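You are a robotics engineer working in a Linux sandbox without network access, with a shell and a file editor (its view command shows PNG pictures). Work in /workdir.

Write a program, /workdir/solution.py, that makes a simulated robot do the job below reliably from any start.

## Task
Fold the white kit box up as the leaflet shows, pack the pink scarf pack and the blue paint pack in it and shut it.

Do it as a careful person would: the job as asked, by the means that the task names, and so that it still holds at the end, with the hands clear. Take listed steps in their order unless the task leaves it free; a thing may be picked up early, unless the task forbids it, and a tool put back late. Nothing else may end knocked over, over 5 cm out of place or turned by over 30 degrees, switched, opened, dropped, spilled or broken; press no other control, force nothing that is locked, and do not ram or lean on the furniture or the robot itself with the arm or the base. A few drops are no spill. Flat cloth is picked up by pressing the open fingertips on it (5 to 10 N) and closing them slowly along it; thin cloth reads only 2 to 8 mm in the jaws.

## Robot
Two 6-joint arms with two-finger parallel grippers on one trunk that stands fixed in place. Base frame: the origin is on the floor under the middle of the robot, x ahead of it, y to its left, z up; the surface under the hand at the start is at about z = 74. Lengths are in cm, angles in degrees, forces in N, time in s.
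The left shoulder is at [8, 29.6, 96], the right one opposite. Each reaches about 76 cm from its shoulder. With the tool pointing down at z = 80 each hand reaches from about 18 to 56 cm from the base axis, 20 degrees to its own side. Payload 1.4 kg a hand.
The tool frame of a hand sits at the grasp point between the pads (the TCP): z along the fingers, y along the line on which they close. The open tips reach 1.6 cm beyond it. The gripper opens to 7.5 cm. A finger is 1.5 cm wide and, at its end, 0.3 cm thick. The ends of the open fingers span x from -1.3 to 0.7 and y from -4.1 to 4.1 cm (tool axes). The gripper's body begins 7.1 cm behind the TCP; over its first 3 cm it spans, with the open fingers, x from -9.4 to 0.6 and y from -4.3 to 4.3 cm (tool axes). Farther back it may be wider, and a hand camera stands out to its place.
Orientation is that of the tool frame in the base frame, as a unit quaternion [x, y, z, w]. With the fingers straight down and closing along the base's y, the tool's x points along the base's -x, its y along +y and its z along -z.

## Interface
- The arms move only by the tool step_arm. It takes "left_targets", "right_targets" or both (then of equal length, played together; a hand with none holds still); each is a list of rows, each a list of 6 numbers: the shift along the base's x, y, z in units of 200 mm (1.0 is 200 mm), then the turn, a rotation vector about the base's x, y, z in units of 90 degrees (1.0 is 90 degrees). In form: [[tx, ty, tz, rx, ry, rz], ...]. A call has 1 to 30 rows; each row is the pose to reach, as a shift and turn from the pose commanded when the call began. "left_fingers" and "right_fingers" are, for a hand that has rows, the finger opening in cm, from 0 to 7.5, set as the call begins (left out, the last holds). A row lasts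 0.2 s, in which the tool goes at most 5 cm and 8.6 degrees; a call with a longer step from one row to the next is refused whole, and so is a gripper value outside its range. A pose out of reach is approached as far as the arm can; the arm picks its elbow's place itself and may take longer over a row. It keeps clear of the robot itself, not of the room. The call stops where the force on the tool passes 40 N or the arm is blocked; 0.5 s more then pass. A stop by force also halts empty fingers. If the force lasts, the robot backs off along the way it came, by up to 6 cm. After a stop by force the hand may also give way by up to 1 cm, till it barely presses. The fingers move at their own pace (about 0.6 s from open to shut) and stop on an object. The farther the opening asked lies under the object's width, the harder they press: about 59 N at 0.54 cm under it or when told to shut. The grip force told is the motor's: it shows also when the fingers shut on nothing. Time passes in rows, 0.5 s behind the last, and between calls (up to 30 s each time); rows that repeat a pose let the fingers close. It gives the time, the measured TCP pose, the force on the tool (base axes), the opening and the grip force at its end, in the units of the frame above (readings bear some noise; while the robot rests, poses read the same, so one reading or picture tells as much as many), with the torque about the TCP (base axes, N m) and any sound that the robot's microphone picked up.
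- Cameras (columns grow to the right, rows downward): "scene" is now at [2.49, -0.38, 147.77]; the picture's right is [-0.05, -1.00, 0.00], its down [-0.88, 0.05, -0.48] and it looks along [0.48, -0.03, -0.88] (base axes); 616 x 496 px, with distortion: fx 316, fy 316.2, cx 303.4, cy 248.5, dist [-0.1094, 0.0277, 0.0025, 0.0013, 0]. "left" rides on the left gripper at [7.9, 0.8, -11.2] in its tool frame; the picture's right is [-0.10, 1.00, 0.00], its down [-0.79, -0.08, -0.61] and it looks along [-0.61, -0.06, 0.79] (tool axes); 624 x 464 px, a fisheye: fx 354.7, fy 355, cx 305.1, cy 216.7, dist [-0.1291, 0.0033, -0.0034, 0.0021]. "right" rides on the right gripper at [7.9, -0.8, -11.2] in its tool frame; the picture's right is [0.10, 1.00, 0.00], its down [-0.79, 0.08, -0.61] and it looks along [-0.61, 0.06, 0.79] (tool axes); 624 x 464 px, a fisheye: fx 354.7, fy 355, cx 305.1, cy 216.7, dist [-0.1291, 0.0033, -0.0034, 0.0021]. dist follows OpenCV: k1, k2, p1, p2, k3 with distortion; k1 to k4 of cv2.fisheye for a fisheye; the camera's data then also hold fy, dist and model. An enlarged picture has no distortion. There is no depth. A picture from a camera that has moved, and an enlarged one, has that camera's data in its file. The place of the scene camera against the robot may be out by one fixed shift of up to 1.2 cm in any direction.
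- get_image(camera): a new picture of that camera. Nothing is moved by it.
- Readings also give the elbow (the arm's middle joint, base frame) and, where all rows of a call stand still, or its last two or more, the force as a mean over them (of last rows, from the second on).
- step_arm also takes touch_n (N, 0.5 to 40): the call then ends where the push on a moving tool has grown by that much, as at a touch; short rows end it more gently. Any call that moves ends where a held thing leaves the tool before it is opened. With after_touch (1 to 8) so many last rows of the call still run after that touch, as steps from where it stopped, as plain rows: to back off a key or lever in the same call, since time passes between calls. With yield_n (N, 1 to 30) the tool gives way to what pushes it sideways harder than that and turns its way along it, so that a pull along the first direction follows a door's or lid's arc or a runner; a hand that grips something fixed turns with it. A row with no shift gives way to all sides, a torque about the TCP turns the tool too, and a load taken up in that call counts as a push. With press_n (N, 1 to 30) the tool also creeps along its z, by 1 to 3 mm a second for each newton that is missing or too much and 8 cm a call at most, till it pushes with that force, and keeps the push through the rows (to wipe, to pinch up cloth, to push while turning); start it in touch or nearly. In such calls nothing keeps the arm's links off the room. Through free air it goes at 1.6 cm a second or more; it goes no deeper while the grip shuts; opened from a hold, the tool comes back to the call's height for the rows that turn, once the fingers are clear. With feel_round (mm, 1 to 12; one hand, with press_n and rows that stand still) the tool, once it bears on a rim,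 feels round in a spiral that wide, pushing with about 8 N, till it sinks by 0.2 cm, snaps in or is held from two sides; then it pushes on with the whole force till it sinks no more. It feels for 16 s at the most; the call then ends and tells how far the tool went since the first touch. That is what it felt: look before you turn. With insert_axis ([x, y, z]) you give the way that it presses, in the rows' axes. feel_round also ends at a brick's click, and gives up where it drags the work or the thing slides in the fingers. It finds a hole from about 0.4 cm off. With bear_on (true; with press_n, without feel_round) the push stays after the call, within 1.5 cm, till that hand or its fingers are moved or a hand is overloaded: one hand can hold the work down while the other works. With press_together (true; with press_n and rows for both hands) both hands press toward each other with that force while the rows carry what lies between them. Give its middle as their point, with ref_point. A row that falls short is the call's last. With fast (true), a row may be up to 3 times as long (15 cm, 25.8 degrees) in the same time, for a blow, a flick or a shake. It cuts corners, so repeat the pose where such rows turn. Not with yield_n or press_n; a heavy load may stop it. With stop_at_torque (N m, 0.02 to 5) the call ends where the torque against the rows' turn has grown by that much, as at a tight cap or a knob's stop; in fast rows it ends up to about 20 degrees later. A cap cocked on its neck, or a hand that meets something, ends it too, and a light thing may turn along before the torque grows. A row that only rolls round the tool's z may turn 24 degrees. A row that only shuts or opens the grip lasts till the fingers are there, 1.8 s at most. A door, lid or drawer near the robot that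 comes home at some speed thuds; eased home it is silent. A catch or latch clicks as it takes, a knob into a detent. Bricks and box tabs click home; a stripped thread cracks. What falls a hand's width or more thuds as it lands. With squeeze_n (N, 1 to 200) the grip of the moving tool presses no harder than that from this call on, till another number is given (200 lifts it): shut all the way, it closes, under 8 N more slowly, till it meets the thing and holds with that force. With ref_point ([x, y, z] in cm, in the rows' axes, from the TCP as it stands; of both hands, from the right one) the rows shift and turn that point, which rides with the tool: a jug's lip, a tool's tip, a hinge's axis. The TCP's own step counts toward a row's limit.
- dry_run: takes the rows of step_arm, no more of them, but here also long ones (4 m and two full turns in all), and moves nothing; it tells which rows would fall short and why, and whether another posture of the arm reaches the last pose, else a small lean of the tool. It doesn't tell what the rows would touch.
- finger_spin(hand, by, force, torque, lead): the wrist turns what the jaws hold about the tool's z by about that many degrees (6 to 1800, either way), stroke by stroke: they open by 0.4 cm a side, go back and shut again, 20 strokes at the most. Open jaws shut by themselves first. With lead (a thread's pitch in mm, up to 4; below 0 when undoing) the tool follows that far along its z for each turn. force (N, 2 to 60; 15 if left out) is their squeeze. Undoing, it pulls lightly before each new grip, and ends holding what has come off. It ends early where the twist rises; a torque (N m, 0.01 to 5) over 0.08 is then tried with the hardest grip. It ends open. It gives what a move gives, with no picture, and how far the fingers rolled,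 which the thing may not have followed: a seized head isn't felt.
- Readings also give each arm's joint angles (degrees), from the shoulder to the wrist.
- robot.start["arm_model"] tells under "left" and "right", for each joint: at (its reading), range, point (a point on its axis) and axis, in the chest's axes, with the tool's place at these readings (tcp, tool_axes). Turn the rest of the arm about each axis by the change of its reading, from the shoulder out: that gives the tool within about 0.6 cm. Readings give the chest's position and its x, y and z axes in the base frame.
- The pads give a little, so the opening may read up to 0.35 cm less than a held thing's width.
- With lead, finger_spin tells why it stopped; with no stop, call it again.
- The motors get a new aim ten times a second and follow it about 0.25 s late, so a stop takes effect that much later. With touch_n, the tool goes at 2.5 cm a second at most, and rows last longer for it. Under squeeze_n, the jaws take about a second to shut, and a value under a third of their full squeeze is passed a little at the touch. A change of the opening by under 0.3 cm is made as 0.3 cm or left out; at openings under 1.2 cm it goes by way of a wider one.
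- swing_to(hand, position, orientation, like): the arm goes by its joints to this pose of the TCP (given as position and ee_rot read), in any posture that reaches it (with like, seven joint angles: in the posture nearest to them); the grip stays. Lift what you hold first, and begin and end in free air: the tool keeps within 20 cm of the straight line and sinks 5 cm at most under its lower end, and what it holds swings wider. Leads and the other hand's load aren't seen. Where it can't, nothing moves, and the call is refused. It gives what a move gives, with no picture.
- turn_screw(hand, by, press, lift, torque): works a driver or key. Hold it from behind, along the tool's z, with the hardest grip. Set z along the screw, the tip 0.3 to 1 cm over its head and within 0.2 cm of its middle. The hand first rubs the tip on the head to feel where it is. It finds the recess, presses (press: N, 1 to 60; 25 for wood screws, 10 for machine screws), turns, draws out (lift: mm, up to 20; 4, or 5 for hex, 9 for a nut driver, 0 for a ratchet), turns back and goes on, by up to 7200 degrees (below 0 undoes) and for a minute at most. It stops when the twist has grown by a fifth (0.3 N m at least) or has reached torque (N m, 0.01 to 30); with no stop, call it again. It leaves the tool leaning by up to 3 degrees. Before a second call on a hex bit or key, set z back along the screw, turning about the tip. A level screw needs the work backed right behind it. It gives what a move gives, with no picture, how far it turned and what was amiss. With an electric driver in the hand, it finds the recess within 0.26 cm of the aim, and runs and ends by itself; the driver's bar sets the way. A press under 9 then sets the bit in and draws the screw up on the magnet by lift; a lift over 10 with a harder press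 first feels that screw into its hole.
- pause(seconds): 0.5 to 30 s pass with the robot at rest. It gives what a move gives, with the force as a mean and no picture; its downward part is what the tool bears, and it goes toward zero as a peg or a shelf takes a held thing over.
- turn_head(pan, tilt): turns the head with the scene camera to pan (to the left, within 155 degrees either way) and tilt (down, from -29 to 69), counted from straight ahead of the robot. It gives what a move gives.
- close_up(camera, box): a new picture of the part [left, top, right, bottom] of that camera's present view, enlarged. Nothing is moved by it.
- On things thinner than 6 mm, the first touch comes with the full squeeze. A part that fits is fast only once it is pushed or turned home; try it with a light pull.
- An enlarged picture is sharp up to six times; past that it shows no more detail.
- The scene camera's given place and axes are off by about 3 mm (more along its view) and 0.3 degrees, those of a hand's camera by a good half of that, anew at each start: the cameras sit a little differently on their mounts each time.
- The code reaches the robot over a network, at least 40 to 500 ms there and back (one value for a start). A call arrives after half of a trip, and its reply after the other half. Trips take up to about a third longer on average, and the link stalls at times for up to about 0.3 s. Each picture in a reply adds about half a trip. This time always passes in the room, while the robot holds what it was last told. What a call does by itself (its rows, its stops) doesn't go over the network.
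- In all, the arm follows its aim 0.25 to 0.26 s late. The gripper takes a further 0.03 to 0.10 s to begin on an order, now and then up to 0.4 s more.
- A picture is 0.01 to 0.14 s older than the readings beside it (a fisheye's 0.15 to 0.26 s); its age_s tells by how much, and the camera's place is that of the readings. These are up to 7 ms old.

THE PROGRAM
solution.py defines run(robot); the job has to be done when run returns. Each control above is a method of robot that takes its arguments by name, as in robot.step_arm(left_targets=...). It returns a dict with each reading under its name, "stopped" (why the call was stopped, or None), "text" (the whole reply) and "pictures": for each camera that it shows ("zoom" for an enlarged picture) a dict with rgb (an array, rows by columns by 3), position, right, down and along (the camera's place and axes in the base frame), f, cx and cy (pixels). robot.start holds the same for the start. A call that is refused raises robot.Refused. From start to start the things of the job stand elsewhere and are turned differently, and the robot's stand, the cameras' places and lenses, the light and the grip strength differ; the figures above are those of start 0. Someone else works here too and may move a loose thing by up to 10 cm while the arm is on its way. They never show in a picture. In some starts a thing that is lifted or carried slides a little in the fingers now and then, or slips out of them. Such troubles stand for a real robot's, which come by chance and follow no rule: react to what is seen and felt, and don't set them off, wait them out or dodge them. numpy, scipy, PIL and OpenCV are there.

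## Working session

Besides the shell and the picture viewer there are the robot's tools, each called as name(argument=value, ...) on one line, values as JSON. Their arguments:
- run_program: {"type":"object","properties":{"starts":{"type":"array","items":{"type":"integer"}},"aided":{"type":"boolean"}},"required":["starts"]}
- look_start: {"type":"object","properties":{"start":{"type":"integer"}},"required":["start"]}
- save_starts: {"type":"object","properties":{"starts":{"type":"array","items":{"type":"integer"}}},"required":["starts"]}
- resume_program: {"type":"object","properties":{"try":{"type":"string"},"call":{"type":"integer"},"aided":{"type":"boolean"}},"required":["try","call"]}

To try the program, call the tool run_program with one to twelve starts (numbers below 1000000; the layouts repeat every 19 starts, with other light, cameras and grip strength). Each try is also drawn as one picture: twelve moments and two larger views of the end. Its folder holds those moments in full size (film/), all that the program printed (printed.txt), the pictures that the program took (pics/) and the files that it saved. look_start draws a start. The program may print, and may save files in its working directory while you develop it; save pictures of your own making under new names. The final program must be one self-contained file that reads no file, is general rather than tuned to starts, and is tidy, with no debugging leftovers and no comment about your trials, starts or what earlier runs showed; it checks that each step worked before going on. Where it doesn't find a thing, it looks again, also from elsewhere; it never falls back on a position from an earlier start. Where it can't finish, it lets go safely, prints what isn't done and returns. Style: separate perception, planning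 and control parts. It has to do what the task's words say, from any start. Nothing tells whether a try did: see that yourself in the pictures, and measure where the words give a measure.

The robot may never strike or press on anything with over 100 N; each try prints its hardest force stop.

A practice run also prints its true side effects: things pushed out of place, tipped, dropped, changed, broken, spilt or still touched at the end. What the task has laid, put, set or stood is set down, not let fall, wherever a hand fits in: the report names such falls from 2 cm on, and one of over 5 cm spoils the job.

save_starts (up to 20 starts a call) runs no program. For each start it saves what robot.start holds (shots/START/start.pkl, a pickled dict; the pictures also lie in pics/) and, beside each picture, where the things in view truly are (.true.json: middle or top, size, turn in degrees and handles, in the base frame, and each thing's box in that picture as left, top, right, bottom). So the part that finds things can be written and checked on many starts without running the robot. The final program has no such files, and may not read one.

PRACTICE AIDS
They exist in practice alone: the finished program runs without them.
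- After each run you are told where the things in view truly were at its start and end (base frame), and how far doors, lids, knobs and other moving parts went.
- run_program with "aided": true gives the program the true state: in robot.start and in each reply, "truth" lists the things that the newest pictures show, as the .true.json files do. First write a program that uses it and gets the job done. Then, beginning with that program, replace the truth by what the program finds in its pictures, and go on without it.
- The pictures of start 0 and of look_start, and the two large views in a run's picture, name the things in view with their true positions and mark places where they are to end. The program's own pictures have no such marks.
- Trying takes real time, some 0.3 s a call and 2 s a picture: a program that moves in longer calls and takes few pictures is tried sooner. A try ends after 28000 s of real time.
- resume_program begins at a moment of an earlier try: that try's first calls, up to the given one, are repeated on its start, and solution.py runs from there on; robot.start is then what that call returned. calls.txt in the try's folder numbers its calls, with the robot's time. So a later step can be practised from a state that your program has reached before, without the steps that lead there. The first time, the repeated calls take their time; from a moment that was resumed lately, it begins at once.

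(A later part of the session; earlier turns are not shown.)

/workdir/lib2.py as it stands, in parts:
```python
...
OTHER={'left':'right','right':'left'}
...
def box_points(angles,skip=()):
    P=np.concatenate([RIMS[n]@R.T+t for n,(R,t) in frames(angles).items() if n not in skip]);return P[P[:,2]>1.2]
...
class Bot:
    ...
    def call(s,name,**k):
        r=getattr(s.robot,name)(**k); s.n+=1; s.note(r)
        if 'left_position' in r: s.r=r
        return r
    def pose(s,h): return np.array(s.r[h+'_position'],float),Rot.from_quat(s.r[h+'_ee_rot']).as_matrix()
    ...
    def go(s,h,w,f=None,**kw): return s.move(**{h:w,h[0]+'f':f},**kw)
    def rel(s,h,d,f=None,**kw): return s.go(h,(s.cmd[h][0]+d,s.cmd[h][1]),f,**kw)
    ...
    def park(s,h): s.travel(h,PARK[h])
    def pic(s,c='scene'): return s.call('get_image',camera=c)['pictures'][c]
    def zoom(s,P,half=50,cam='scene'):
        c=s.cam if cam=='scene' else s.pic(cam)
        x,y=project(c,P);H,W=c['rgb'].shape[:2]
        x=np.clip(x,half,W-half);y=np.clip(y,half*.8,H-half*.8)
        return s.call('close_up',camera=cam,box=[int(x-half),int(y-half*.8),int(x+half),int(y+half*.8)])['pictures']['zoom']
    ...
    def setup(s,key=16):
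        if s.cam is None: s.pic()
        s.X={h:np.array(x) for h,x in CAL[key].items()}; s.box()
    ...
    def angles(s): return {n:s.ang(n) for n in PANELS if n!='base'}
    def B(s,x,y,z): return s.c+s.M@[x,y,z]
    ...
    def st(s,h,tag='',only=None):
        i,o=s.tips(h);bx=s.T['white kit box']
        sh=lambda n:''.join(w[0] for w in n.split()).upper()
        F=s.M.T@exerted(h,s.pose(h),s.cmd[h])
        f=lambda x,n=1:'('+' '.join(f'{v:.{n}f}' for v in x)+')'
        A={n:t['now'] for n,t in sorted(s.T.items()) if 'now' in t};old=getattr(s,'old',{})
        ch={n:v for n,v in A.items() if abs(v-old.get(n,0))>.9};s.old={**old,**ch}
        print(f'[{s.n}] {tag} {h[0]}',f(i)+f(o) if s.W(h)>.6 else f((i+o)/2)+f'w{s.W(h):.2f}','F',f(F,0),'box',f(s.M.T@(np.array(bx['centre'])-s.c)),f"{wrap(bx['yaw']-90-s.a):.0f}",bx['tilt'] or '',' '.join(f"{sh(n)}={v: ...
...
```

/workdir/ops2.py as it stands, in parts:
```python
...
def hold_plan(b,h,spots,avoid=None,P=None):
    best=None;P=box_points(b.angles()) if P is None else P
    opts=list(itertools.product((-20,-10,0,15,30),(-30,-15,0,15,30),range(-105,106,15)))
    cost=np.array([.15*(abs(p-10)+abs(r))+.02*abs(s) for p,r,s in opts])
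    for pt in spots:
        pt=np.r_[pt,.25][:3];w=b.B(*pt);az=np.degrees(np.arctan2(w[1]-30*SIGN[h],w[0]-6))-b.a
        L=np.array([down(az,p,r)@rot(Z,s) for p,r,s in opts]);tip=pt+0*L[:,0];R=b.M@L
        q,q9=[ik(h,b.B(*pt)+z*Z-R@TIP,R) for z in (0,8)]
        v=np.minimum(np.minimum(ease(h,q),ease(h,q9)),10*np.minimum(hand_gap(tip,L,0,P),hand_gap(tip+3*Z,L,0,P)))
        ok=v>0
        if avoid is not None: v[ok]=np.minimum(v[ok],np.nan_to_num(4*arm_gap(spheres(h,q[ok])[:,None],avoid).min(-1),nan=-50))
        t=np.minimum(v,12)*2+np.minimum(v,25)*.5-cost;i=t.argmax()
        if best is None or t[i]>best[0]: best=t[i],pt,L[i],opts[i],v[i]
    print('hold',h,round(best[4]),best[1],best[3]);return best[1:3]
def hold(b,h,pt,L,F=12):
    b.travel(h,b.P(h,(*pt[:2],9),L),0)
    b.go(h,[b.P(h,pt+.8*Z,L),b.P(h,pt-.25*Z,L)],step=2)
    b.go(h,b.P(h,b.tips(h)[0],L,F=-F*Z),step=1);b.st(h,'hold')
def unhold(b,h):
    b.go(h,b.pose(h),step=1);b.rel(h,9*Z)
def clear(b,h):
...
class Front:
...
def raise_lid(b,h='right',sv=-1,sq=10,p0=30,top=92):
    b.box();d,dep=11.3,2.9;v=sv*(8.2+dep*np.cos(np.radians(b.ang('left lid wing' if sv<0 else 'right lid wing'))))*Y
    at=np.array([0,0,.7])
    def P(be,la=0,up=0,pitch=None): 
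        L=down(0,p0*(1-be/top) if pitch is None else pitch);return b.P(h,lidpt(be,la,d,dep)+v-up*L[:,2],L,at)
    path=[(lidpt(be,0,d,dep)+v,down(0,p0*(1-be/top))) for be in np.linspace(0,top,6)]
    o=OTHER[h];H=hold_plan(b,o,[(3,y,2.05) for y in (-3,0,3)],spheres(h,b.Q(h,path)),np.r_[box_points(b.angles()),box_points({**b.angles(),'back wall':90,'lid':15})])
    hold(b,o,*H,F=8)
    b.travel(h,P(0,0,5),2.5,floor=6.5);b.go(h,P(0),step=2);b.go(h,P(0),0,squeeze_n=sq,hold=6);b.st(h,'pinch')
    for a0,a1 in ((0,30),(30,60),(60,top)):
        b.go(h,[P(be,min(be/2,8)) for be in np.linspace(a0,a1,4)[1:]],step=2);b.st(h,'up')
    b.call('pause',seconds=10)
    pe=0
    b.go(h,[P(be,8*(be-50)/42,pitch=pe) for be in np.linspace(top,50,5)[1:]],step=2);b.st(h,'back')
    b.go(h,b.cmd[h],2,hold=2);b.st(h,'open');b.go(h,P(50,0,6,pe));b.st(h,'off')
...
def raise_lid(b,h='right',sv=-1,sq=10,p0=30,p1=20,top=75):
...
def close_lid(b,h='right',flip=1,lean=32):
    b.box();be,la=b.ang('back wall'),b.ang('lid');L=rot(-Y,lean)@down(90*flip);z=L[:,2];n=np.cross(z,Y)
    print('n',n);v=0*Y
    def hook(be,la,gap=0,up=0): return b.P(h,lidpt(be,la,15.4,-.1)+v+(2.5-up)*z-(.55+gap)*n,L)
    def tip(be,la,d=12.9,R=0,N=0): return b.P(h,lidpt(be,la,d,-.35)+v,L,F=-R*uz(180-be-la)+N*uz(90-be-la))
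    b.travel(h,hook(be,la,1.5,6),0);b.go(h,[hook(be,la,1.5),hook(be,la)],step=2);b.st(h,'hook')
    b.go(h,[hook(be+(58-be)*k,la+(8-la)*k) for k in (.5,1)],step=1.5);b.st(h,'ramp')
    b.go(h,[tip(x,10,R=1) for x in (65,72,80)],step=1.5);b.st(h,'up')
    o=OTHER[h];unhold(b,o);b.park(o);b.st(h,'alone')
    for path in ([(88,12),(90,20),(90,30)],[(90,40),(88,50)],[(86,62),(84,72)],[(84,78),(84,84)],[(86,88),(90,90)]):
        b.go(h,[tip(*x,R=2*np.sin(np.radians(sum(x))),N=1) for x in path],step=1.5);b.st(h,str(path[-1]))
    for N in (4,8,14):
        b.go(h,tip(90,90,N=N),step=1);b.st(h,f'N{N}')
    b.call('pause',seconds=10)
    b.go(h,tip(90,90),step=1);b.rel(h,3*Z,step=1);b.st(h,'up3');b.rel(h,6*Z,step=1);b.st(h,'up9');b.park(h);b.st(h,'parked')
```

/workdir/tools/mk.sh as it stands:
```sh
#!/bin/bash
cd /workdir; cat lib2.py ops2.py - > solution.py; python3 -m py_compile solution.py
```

```bash
cd /workdir && python3 - <<'E'
s=open('ops2.py').read()
s=s.replace("(-30,-15,0,15,30),range(-105,106,15)","(-50,-40,-30,-15,0,15,30,40,50),range(-105,106,15)")
s=s.replace("np.r_[box_points(b.angles()),box_points({**b.angles(),'back wall':90,'lid':15})])\n    hold(b,o,*H,F=9)","np.concatenate([box_points({**b.angles(),'back wall':90,'lid':la}) for la in (15,25,35,42)]))\n    hold(b,o,*H,F=9)")
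s=s.replace("def unhold(b,h):\n    b.go(h,b.pose(h),step=1);b.rel(h,9*Z)","def unhold(b,h,along=False):\n    b.go(h,b.pose(h),step=1);b.rel(h,-9*b.cmd[h][1][:,2] if along else 9*Z)")
s=s.replace("""    o=OTHER[h];unhold(b,o);b.park(o);b.st(h,'alone')
    for path in ([(88,12),(90,20),(90,30)],[(90,40),(88,50)],""","""    b.go(h,[tip(*x,R=1,N=1) for x in [(88,12),(90,20),(90,30),(90,42)]],step=1.5);b.st(h,'over');b.call('pause',seconds=10);print('MARK',b.n)
    o=OTHER[h];unhold(b,o,True);b.park(o);b.st(h,'alone')
    for path in ([(88,50)],""")
open('ops2.py','w').write(s)
E
tools/mk.sh <<'E'
def exp(b):
    b.setup(16);b.pic()
    raise_lid(b,sq=6,p1=15,top=65)
    close_lid(b,flip=-1,lean=28)
    b.zoom(b.B(0,0,5),50)
E
```

```text
(no output)
```

resume_program(try="045_start16", call=487, aided=true)

```text
start 16: the program ran to its end; ended at 1126 s after 34 calls; force stops 0; side effects: none; picture: runs/049_start16/film.png
truly, at the start (base frame, cm): white kit box middle [40.0, -0.3, 74.1], turned 141.0 degrees; pink scarf pack middle [65.1, -1.8, 75.0], turned 87.0 degrees; white kit box inside top [39.9, -0.4, 74.3], turned 141.0 degrees; blue paint pack middle [65.9, 16.3, 74.9], turned -165.0 degrees; white kit box back wall middle [33.3, -8.7, 74.1], turned to -0.0 degrees (shut 90.0, open 0.0); white kit box right front ear middle [38.0, 15.1, 74.1], turned to -0.0 degrees (shut 90.0, open 0.0); white kit box lid middle [26.9, -16.6, 74.1], turned to 0.0 degrees (shut 90.0, open 0.0); white kit box right back ear middle [24.6, -1.6, 74.1], turned to 0.0 degrees (shut 90.0, open 0.0); white kit box right side middle [31.2, 6.7, 74.1], turned to 0.0 degrees (shut 90.0, open 0.0); white kit box left back ear middle [42.0, -15.7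, 74.1], turned to 0.0 degrees (shut 90.0, open 0.0); white kit box right lid wing middle [18.7, -10.5, 74.1], turned to 0.0 degrees (shut 90.0, open 0.0); white kit box left lid wing middle [34.6, -23.3, 74.1], turned to 0.0 degrees (shut 90.0, open 0.0); white kit box front wall middle [46.7, 8.0, 74.1], turned to -0.0 degrees (shut 90.0, open 0.0); white kit box wall top middle [48.5, 10.3, 74.1], turned to -0.0 degrees (shut 90.0, open 0.0); white kit box inner wall middle [50.3, 12.5, 74.1], turned to -0.0 degrees (shut 90.0, open 0.0); white kit box lid flap middle [20.8, -24.2, 74.1], turned to 0.0 degrees (shut 90.0, open 0.0)
truly, at the end (base frame, cm): white kit box middle [42.4, 5.8, 74.1], turned 150.0 degrees; pink scarf pack middle [40.5, 2.9, 75.3], turned 150.0 degrees; white kit box inside top [42.3, 5.7, 74.3], turned 150.0 degrees; blue paint pack middle [43.8, 7.8, 75.2], turned 149.0 degrees; kit box leaflet middle [49.0, -30.0, 87.3], turned -132.0 degrees; white kit box right front ear middle [41.3, 15.5, 76.7], turned to 89.6 degrees (shut 90.0, open 0.0); white kit box right lid wing middle [34.8, 9.3, 81.3], turned to 87.6 degrees (shut 90.0, open 0.0); white kit box lid flap middle [45.1, 10.6, 84.5], turned to 97.1 degrees (shut 90.0, open 0.0); white kit box right side middle [34.8, 10.1, 76.7], turned to 89.5 degrees (shut 90.0, open 0.0); white kit box wall top middle [46.3, 12.6, 79.3], turned to 89.4 degrees (shut 90.0, open 0.0); white kit box front wall middle [46.4, 12.9, 76.7], turned to 89.4 degrees (shut 90.0, open 0.0); white kit box inner wall middle [46.1, 12.3, 76.7], turned to 89.8 degrees (shut 90.0, open 0.0); white kit box lid middle [41.4, 4.1, 82.9], turned to 67.6 degrees (shut 90.0, open 0.0); white kit box right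 back ear middle [33.4, 1.9, 76.7], turned to 89.2 degrees (shut 90.0, open 0.0); white kit box left back ear middle [43.5, -3.9, 76.7], turned to 89.2 degrees (shut 90.0, open 0.0); white kit box back wall middle [38.1, -1.5, 76.7], turned to 84.1 degrees (shut 90.0, open 0.0)
truly, parts that move: white kit box back wall turns from 90 (shut) to 0 (open) degrees: -0 at the start, -0 to 90.5 on the way, 84.1 at the end; white kit box right front ear turns from 90 (shut) to 0 (open) degrees: -0 at the start, -0 to 89.6 on the way, 89.6 at the end; white kit box lid turns from 90 (shut) to 0 (open) degrees: 0 at the start, 0 to 92.3 on the way, 67.6 at the end; white kit box right back ear turns from 90 (shut) to 0 (open) degrees: 0 at the start, 0 to 90 on the way, 89.2 at the end; white kit box right side turns from 90 (shut) to 0 (open) degrees: 0 at the start, 0 to 89.7 on the way, 89.5 at the end; white kit box left back ear turns from 90 (shut) to 0 (open) degrees: 0 at the start, 0 to 90 on the way, 89.2 at the end; white kit box right lid wing turns from 90 (shut) to 0 (open) degrees: 0 at the start, 0 to 88 on the way, 87.6 at the end; white kit box left lid wing turns from 90 (shut) to 0 (open) degrees: 0 at the start, 0 to 89.7 on the way, 88.3 at the end
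hold left 6 [3.   3.   2.05] (0, -40, 0)
[4] hold l (3.2 3.0 1.9)w0.00 F (-0 -0 -8) box (0.0 0.0 0.1) -0  FW=90 IW=85 LBE=81 LLW=88 LS=90 LF=97 RBE=81 RFE=90 RLW=84 RS=90 WT=94
[7] pinch r (-24.2 -8.2 2.3)w0.26 F (0 -0 -1) box (0.0 0.1 0.1) -0  LLW=90
[8] up r (-12.9 -8.5 14.7)w0.29 F (3 1 1) box (0.2 0.0 0.7) 1 4 BW=28 IW=90 LBE=83 LLW=87 L=37 LF=99 RBE=83 WT=89
[10] back r (-19.5 -8.3 10.5)w0.29 F (-1 -0 1) box (0.3 0.2 0.3) -0 1 BW=18 LLW=90 L=18 LF=98
[11] open r (-19.8 -9.1 10.4)(-19.8 -7.1 10.5) F (-1 -0 1) box (0.4 0.2 0.1) -0  BW=11 LLW=88 L=12
[12] off r (-21.8 -9.1 16.1)(-21.8 -7.1 16.1) F (-0 -0 1) box (0.4 0.2 0.1) -0  
n [ 0.88 -0.    0.47]
[14] hook r (-26.6 0.2 4.7)w0.00 F (-1 -0 1) box (0.0 0.0 0.1) -0  
[15] ramp r (-17.0 0.2 15.6)w0.00 F (0 0 0) box (0.0 0.0 0.3) -0 1 BW=34 L=35 RBE=84
[16] up r (-10.3 0.1 17.4)w0.00 F (1 0 -1) box (0.0 0.0 0.3) -0 1 BW=55 L=37 RBE=87
[17] over r (-0.3 0.2 14.8)w0.00 F (0 0 -2) box (0.0 -0.1 0.1) -0  BW=90 L=39 RBE=90
MARK 18
[21] alone r (-0.3 0.2 14.8)w0.00 F (0 0 -2) box (0.0 -0.1 0.1) -0  LBE=90
[22] (88, 50) r (0.3 0.2 13.8)w0.00 F (1 0 -2) box (0.0 -0.1 0.1) -0  L=44 RLW=85
[23] (84, 72) r (2.6 0.2 10.7)w0.00 F (1 -0 -2) box (0.0 -0.1 0.1) -0  L=62 RLW=87
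[24] (84, 84) r (3.6 0.2 8.2)w0.00 F (1 -0 -2) box (0.0 -0.1 0.1) -0  L=75
[25] (90, 90) r (4.1 0.2 5.3)w0.00 F (1 -0 -2) box (0.0 -0.1 0.1) -0  L=89
[26] N4 r (4.0 0.1 4.8)w0.00 F (-0 0 -3) box (0.0 -0.1 0.1) -0  L=92
[27] N8 r (3.9 0.2 4.5)w0.00 F (-0 0 -6) box (0.0 -0.1 0.1) -0  
[28] N14 r (3.7 0.2 4.3)w0.00 F (-0 0 -12) box (0.0 -0.1 0.1) -0  
[31] up3 r (4.5 0.1 8.1)w0.00 F (-1 -0 1) box (0.0 -0.1 0.1) -0  BW=86 L=82
[32] up9 r (4.6 -0.0 14.0)w0.00 F (-1 -0 1) box (0.0 -0.1 0.1) -0  BW=84 L=68
[33] parked r (-45.0 -9.6 22.4)w0.00 F (-0 -0 1) box (0.0 -0.1 0.1) -0
```

```bash
cd /workdir; ls; wc -l lib2.py ops2.py tools/*; cat lib2.py
```

```text
__pycache__
lib0.py
lib1.py
lib2.py
ops1.py
ops2.py
pics
runs
shots
solution.py
start0
tools
  238 lib2.py
  274 ops2.py
   22 tools/body0.py
   28 tools/body1.py
   34 tools/cal0.py
   29 tools/cal1.py
   48 tools/col0.py
   68 tools/fit0.py
   46 tools/geo.py
   20 tools/kin.py
   28 tools/map0.py
    2 tools/mk.sh
   14 tools/mont.py
   18 tools/packs0.py
    4 tools/parked.py
   21 tools/top.py
  894 total
import json, pickle, time, itertools
import numpy as np
from scipy.spatial.transform import Rotation as Rot
np.set_printoptions(precision=2, suppress=True, linewidth=200)
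X,Y,Z=np.eye(3)
TABLE=74.
SIGN={'left':1,'right':-1}
OTHER={'left':'right','right':'left'}
def unit(v):
    v=np.asarray(v,float); return v/np.linalg.norm(v,axis=-1,keepdims=True)
def rot(axis,deg):
    x,y,z=axis;K=np.array([[0,-z,y],[z,0,-x],[-y,x,0.]]);t=np.radians(deg)
    return np.eye(3)+np.sin(t)*K+(1-np.cos(t))*K@K
def heading(deg):
    t=np.radians(deg);return np.stack([np.cos(t),np.sin(t),0*t],-1)
def down(yaw=0.,pitch=0.,roll=0.):
    return rot(Z,yaw)@rot(X,roll)@rot(Y,-pitch)@np.diag([-1.,1,-1])
def dot(a,b): return (a*b).sum(-1)
def wrap(a): return (a+180)%360-180
WRIST=np.array([-4.4,0,-16.63])
LO=np.array([-148,-88,2,-88,2,-118.]);HI=np.array([173,118,175,88,178,118.])
def ik(h,p,R):
    sg=SIGN[h];W=p+R@WRIST-[6,30*sg,96]
    az=np.degrees(np.arctan2(W[...,1],W[...,0]));r=heading(az);n=heading(az+90);z=R[...,2];x=R[...,0]
    s=dot(z,n);d=unit(z-s[...,None]*n)
    e3=(np.degrees(np.arctan2(d[...,2],dot(d,r)))+270)%360-270
    a=dot(W,r)-2-7.4*dot(d,r);b=W[...,2]-7.4*d[...,2];L=np.hypot(a,b)
    c=(L*L+26.4**2-25.23**2)/(2*L*26.4)
    e1=np.arctan2(b,a)+np.arccos(np.where(abs(c)>1,np.nan,c))
    e2=np.degrees(np.arctan2(b-26.4*np.sin(e1),a-26.4*np.cos(e1)))
    q2=90-np.degrees(e1);q3=103.77-q2-e2;w=np.cross(n,d)
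    rho=np.degrees(np.arctan2(dot(x,np.cross(z,w)),dot(x,w)))
    return np.stack([-sg*az,q2,q3,90-q2-q3-e3,90+sg*np.degrees(np.arcsin(np.clip(s,-1,1))),-sg*rho],-1)
def fk(h,q):
    sg=SIGN[h];r=heading(-sg*q[...,0]);n=heading(90-sg*q[...,0])
    cs=lambda a:(np.cos(np.radians(a))[...,None],np.sin(np.radians(a))[...,None])
    def e(a): c,s=cs(a);return r*c+Z*s
    P0=np.array([6,30*sg,96.])+0*r;P1=P0+2*r;P2=P1+26.4*e(90-q[...,1]);P3=P2+25.23*e(103.77-q[...,1]-q[...,2])
    d=e(90-q[...,1]-q[...,2]-q[...,3]);W=P3+7.4*d;a=np.cross(d,n)
    c,s=cs(sg*(q[...,4]-90));z=d*c+n*s
    c,s=cs(-sg*q[...,5]);x=-a*c-np.cross(z,a)*s
    R=np.stack([x,np.cross(z,x),z],-1)
    return W-R@WRIST,R,np.stack([P0,P1,P2,P3,W,W],-2),np.stack([-sg*Z+0*r,n,n,n,sg*a,-sg*z],-2)
def margin(q): return np.nan_to_num(np.minimum(q-LO,HI-q).min(-1),nan=-50)
HAND=np.array([[x,y*s,z,r] for x,y,z,r in ((-1.33,2.95,-2.48,3.49),(-8.07,4.64,-6.13,2.85),(-.33,4.69,-5.47,2.64),(.15,3.85,1.25,1.43),(-4.5,3.6,-10,3.57)) for s in (1,-1)]+[[8.69,0,-12.13,2.5],[5.69,0,-11.8,2.1]])
RADII=np.r_[HAND[:,3],4.14,4.14,5.56,3.6,3.6,3.6,4.5]
CORNERS=np.array([[-9.4,4.3,-7.1],[-9.4,-4.3,-7.1],[.6,4.3,-7.1],[.6,-4.3,-7.1],[10,2,-10.5],[10,-2,-10.5]])
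def spheres(h,q):
    p,R,P,_=fk(h,q);e,w=P[...,2,:],P[...,3,:]
    hand=p[...,None,:]+HAND[:,:3]@np.swapaxes(R,-1,-2)
    return np.concatenate([hand,np.stack([P[...,4,:],(w+P[...,4,:])/2,w,.75*w+.25*e,.5*w+.5*e,.25*w+.75*e,e],-2)],-2)
def body_gap(C):
    g=np.hypot(np.maximum(C[...,0]-15.3,0),np.maximum(abs(C[...,2]-82.55)-2.8,0))
    s=np.hypot(np.hypot(C[...,0]-6.6,abs(C[...,1])-30),C[...,2]-96)-5
    return (np.minimum(g,s)-RADII).min(-1)
def arm_gap(A,B): return (np.linalg.norm(A[...,:,None,:]-B[...,None,:,:],axis=-1)-RADII[:,None]-RADII).min((-1,-2))
def ease(h,q):
    C=spheres(h,q);p,R,_,_=fk(h,q);low=np.minimum((C[...,12:,2]-RADII[12:]).min(-1),(p[...,None,2]+R[...,2,:]@CORNERS.T).min(-1))-TABLE
    return np.nan_to_num(np.minimum(margin(q),8*np.minimum(body_gap(C),low)),nan=-50)
KQ=np.array([80,80,80,10,10,10.])
def jac(h,q,at):
    p,R,P,A=fk(h,q);return np.cross(A,(p+R@at-P)/100)
def exerted(h,pose,cmd,at=(0,0,1.6)):
    q=ik(h,*pose);qc=ik(h,*cmd);w=1/np.array([.6,.9,1.1,.07,.06,.06])
    return np.linalg.lstsq(jac(h,q,at)*w[:,None],np.radians(qc-q)*KQ*w,rcond=None)[0]
def project(p,P):
    d=np.asarray(P)-np.array(p['position']);z=d@np.array(p['along']);x=d@np.array(p['right'])/z;y=d@np.array(p['down'])/z
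    if p.get('model')=='radial':
        k1,k2,p1,p2,k3=p['dist'];r2=x*x+y*y;s=1+k1*r2+k2*r2*r2+k3*r2**3
        x,y=x*s+2*p1*x*y+p2*(r2+2*x*x),y*s+p1*(r2+2*y*y)+2*p2*x*y
    elif p.get('model')=='fisheye':
        r=np.hypot(x,y)+1e-9;t=np.arctan(r);k=p['dist'];s=t*(1+k[0]*t**2+k[1]*t**4+k[2]*t**6+k[3]*t**8)/r
        x,y=x*s,y*s
    return np.stack([x*p['f']+p['cx'],y*p.get('fy',p['f'])+p['cy']],-1)
def grav(h,q):
    p,R,P,A=fk(h,q)
    pts=[(P[1]+P[2])/2,(P[2]+P[3])/2,(P[3]+P[4])/2,P[4]+R@[0,0,6]];ms=[1.5,1.,.45,.9]
    tau=np.zeros(6)
    for j in range(1,6):
        for k,(x,m) in enumerate(zip(pts,ms)):
            if k>=min(j-1,3): tau[j]+=A[j]@np.cross((x-P[j])/100,-9.81*m*Z)
    return tau
G0=np.array([0,.05,.15,.35,1.2,0])
CAL={13:{'right':[0.092, 0.243, -0.88, 0.885, 1.017, -2.671, -0.038, 0.004, 0.16, -0.128, -0.252, -0.027, 0.387, 0.316, 0.04, 0.0, -0.022, -0.028, 0.099, -0.134, 0.0],
'left':[-0.342, 0.816, -1.251, 1.21, 0.554, 1.392, -0.155, -0.054, 0.032, 0.018, -0.274, -0.007, 0.356, -0.015, 0.008, 0.0, -0.037, 0.007, 0.024, 0.089, 0.0]},
16:{'right':[-0.213, -0.453, 0.029, 0.204, 0.883, 0.692, -0.047, -0.036, 0.096, -0.101, -0.331, 0.012, 0.159, 0.171, 0.056, 0.0, 0.014, -0.09, 0.006, -0.165, 0.0],
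'left':[-0.395, -1.11, 0.004, -1.13, -0.991, 2.553, -0.179, -0.228, 0.124, 0.214, -0.111, 0.006, 0.017, 0.142, -0.051, 0.0, 0.049, 0.045, 0.011, -0.078, 0.0]}}
def mirror(half): return half+[(u,-v) for u,v in half[::-1]]
def flipv(P): return [(u,-v) for u,v in P[::-1]]
# name: parent, a point of the crease, heading in which the panel leaves it, outline on the flat blank
PANELS={'base':(None,(0,0),0,mirror([(8.15,8.65),(-8.15,8.65)])),
 'front wall':('base',(8.15,0),0,mirror([(13.26,8.73),(8.15,8.73)])),
 'wall top':('front wall',(13.26,0),0,mirror([(13.93,8.28),(13.26,8.32)])),
 'inner wall':('wall top',(13.93,0),0,mirror([(18.76,2.93),(19.06,3.12),(19.06,6.18),(18.76,6.37),(18.76,7.99),(13.93,8.28)])),
 'back wall':('base',(-8.15,0),180,mirror([(-8.15,8.6),(-13.26,8.6)])),
 'lid':('back wall',(-13.26,0),180,mirror([(-13.26,8.2),(-28.56,8.2)])),
 'lid flap':('lid',(-28.56,0),180,mirror([(-28.56,7.62),(-32.73,6.45)]))}
for side,sv,f in (('right',1,list),('left',-1,flipv)):
    PANELS[side+' side']=('base',(0,8.65*sv),90*sv,f([(7.83,8.65),(7.83,13.63),(-7.83,13.63),(-7.83,8.65)]))
    PANELS[side+' front ear']=(side+' side',(7.82,0),0,f([(13.8,8.88),(13.8,12.45),(11.84,13.45),(7.82,13.45),(7.82,8.88)]))
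    PANELS[side+' back ear']=(side+' side',(-7.82,0),180,f([(-7.82,8.9),(-7.82,13.45),(-11.6,13.45),(-13.57,12.48),(-13.57,8.9)]))
    PANELS[side+' lid wing']=('lid',(0,8.2*sv),90*sv,f([(-13.82,8.2),(-13.98,8.98),(-14.55,9.83),(-15.46,10.67),(-16.86,11.55),(-18.55,12.37),(-26.17,12.37),(-27.8,8.2)]))
def frames(angles):
    T={}
    for n,(parent,o,a,_) in PANELS.items():
        R=rot(heading(a-90),angles.get(n,0));o=np.r_[o,.125];R0,t0=T.get(parent,(np.eye(3),np.zeros(3)))
        T[n]=R0@R,R0@(o-R@o)+t0
    return T
def rim(P,step=1.):
    P=np.array(P,float);return np.concatenate([np.linspace(a,b,int(np.linalg.norm(b-a)/step)+1,endpoint=False) for a,b in zip(P,np.roll(P,-1,0))])
RIMS={n:np.c_[rim(p[3]),np.full(len(rim(p[3])),.125)] for n,p in PANELS.items()}
def box_points(angles,skip=()):
    P=np.concatenate([RIMS[n]@R.T+t for n,(R,t) in frames(angles).items() if n not in skip]);return P[P[:,2]>1.2]
def hand_gap(tip,R,width,P):
    """least distance from the hand (tip middle, orientation) to the points P"""
    if not len(P): return np.full(tip.shape[:-1],99.)
    L=(P-tip[...,None,:])@R;x,y,s=L[...,0],abs(L[...,1]),-L[...,2]
    side=np.maximum(width/2-y,y-width/2-.3-.1*s)
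    blade=np.maximum(np.maximum(x-.7,.68*(-x-.3-1.05*s)),np.maximum(side,np.maximum(-s,s-8.7)))
    body=np.maximum(np.maximum(abs(x+4.6)-6,y-5),np.maximum(8.7-s,s-22))
    camera=np.linalg.norm(L-[8.3,0,-13.6],axis=-1)-2.6
    return np.minimum(np.minimum(blade,body),camera).min(-1)
PARK={'left':(np.array([28,38,98.]),down(0,10)),'right':(np.array([28,-38,98.]),down(0,10))}
TIP=np.array([0,0,1.6])
class Bot:
    def __init__(s,robot):
        s.robot=robot; s.r=robot.start; s.log=[]; s.n=0; s.cam=None; s.T={}
        s.cmd={h:s.pose(h) for h in SIGN}
        s.note(s.r)
    def note(s,r):
        if 'scene' in r.get('pictures',{}): s.cam=r['pictures']['scene']
        for t in r.get('truth',[]) or []: s.T[t['name'].replace('white kit box ','')]=t
        s.log.append({k:v for k,v in r.items() if k!='pictures'})
        for l in r['text'].split('\n'):
            if not l.startswith(('left_','right_','clock','chest','head','left joints','right joints','stops so')) and s.n and 'pictures' not in r.get('text','')[:0] and not r.get('pictures') and len(l)>3 and not l.startswith('truth'): print('   !!',l[:120])
        return r
    def call(s,name,**k):
        r=getattr(s.robot,name)(**k); s.n+=1; s.note(r)
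        if 'left_position' in r: s.r=r
        return r
    def pose(s,h): return np.array(s.r[h+'_position'],float),Rot.from_quat(s.r[h+'_ee_rot']).as_matrix()
    def show(s,h,tag=''):
        p,R=s.pose(h);c,C=s.cmd[h]
        print(f'[{s.n}] {tag} {h} p',p,'p-cmd',p-c,*[l[:140] for l in s.r['text'].split('\n') if not l.startswith(('left_','right_','clock','chest','head','left joints','right joints'))])
    def move(s,left=None,right=None,lf=None,rf=None,step=4.,turn=8.,hold=0,**kw):
        paths={h:[s.cmd[h]]+[(np.asarray(p,float),R) for p,R in (w if isinstance(w,list) else [w])] for h,w in (('left',left),('right',right)) if w is not None}
        rows={h:[] for h in paths}
        for i in range(1,len(next(iter(paths.values())))):
            n=1
            for h,P in paths.items():
                n=max(n,int(np.ceil(np.linalg.norm(P[i][0]-P[i-1][0])/step-1e-6)),int(np.ceil(np.degrees(Rot.from_matrix(P[i][1]@P[i-1][1].T).magnitude())/turn-1e-6)))
            for h,P in paths.items():
                rv=Rot.from_matrix(P[i][1]@P[i-1][1].T).as_rotvec()
                for k in range(1,n+1):
                    rows[h].append((P[i-1][0]+(P[i][0]-P[i-1][0])*k/n,Rot.from_rotvec(rv*k/n).as_matrix()@P[i-1][1]))
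        for h in rows: rows[h]+=[rows[h][-1]]*hold
        N=len(next(iter(rows.values())));size=20 if N>30 or turn>8 or True and N>20 and max(np.degrees(Rot.from_matrix(w[1]@s.cmd[h][1].T).magnitude()) for h in rows for w in rows[h])>160 else 30
        for a in range(0,N,size):
            k=dict(kw)
            for h in rows:
                c,C=s.cmd[h]
                k[h+'_targets']=[[float(x) for x in np.r_[(p-c)/20,Rot.from_matrix(R@C.T).as_rotvec()/(np.pi/2)]] for p,R in rows[h][a:a+size]]
                f=lf if h=='left' else rf
                if f is not None: k[h+'_fingers']=float(f)
            r=s.call('step_arm',**k)
            for h in rows:
                s.cmd[h]=rows[h][a:a+size][-1]
                if r['stopped'] or 'press_n' in kw or any(x.startswith(h+' hand out') for x in r):
                    if 'press_n' not in kw: s.show(h,'STOP')
                    s.cmd[h]=s.pose(h)
            s.log[-1]['cmd']=dict(s.cmd)
            if r['stopped']: break
        return r
    def go(s,h,w,f=None,**kw): return s.move(**{h:w,h[0]+'f':f},**kw)
    def rel(s,h,d,f=None,**kw): return s.go(h,(s.cmd[h][0]+d,s.cmd[h][1]),f,**kw)
    def q(s,h): return ik(h,*s.cmd[h])
    def travel(s,h,goal,f=None,floor=8):
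        q0,q1=s.q(h),ik(h,*goal);other=spheres(OTHER[h],s.q(OTHER[h]));best=None
        n=int(np.clip(abs(q1-q0).max()/6,2,60));t=np.linspace(0,1,n+1)[1:,None];bump=np.sin(np.pi*t)
        for up,out,side in itertools.product((0,4,8,14),(0,5,10),(0,8,16)):
            p,R,_,_=fk(h,q0+(q1-q0)*t);p=p+bump*[out,side*SIGN[h],up];q=ik(h,p,R)
            v=np.minimum(np.minimum(ease(h,q),5*arm_gap(spheres(h,q),other)),10+5*((p+R@TIP)[:,2]-TABLE-floor))
            v=min(np.nan_to_num(v,nan=-50).min(),10)-.05*(up+out+side)
            if best is None or v>best[0]: best=v,list(zip(p,R))
        if best[0]<0: print('tight travel',h,round(best[0],1))
        if best[0]<-10: raise RuntimeError('no way')
        return s.go(h,best[1],f,step=4.8,turn=8.4)
    def park(s,h): s.travel(h,PARK[h])
    def pic(s,c='scene'): return s.call('get_image',camera=c)['pictures'][c]
    def zoom(s,P,half=50,cam='scene'):
        c=s.cam if cam=='scene' else s.pic(cam)
        x,y=project(c,P);H,W=c['rgb'].shape[:2]
        x=np.clip(x,half,W-half);y=np.clip(y,half*.8,H-half*.8)
        return s.call('close_up',camera=cam,box=[int(x-half),int(y-half*.8),int(x+half),int(y+half*.8)])['pictures']['zoom']
    def head(s,pan,tilt):
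        s.call('turn_head',pan=pan,tilt=tilt); return s.pic()
    def save(s): pickle.dump(s.log,open('log.pkl','wb'))
    def setup(s,key=16):
        if s.cam is None: s.pic()
        s.X={h:np.array(x) for h,x in CAL[key].items()}; s.box()
    def box(s):
        b=s.T['white kit box'];c,a=np.r_[b['centre'][:2],74.],b['yaw']-90
        ax=[(np.array(s.T[n]['axis'][:2]),o) for n,o in (('right side',0),('left side',180),('front wall',-90),('back wall',90)) if n in s.T]
        d=[(np.degrees(np.arctan2(v[1],v[0]))-o-a+180)%360-180 for v,o in ax];d=[x for x in d if abs(x)<1.1]
        s.c=c;s.a=a+(np.mean(d) if d else 0);s.M=rot(Z,s.a)
    def ang(s,n): return s.T[n]['now'] if n in s.T else 84 if 'side' in n else 0
    def angles(s): return {n:s.ang(n) for n in PANELS if n!='base'}
    def B(s,x,y,z): return s.c+s.M@[x,y,z]
    def true(s,h):
        x=s.X[h];q=ik(h,*s.pose(h));p,R,_,_=fk(h,q+x[:6]+(G0+x[15:])*grav(h,q));return p+x[12:15],R
    def aim(s,h,p,R,F=None,at=TIP):
        x=s.X[h];q=ik(h,p-x[12:15],R)
        if np.isnan(q).any(): raise RuntimeError(f'unreachable {h} {p} {R}')
        if margin(q)<-2: raise RuntimeError(f'LIMIT {h} {q}')
        J=jac(h,q,at);q=q-x[:6]-(G0+x[15:])*grav(h,q)
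        if F is not None: q=q+np.degrees(J@F/KQ)
        return fk(h,q)[:2]
    def P(s,h,pt,L,at=TIP,F=None,fat=None):
        R=s.M@L;at=np.array(at,float)
        return s.aim(h,s.B(*pt)-R@at,R,None if F is None else s.M@F,at if fat is None else np.array(fat,float))
    def Q(s,h,poses):
        R=s.M@np.array([w[1] for w in poses]);return ik(h,s.c+np.array([w[0] for w in poses],float)@s.M.T-R@TIP,R)
    def W(s,h): return s.r[h+'_gripper_width']
    def tips(s,h):
        p,R=s.true(h);w=s.W(h)/2
        return s.M.T@(p+R@[0,-w,1.6]-s.c),s.M.T@(p+R@[0,w,1.6]-s.c)
    def st(s,h,tag='',only=None):
        i,o=s.tips(h);bx=s.T['white kit box']
        sh=lambda n:''.join(w[0] for w in n.split()).upper()
        F=s.M.T@exerted(h,s.pose(h),s.cmd[h])
        f=lambda x,n=1:'('+' '.join(f'{v:.{n}f}' for v in x)+')'
        A={n:t['now'] for n,t in sorted(s.T.items()) if 'now' in t};old=getattr(s,'old',{})
        ch={n:v for n,v in A.items() if abs(v-old.get(n,0))>.9};s.old={**old,**ch}
        print(f'[{s.n}] {tag} {h[0]}',f(i)+f(o) if s.W(h)>.6 else f((i+o)/2)+f'w{s.W(h):.2f}','F',f(F,0),'box',f(s.M.T@(np.array(bx['centre'])-s.c)),f"{wrap(bx['yaw']-90-s.a):.0f}",bx['tilt'] or '',' '.join(f"{sh(n)}={v:.0f}" for n,v in ch.items()))
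def run(robot):
    b=Bot(robot)
    try: exp(b)
    finally: b.save()
```

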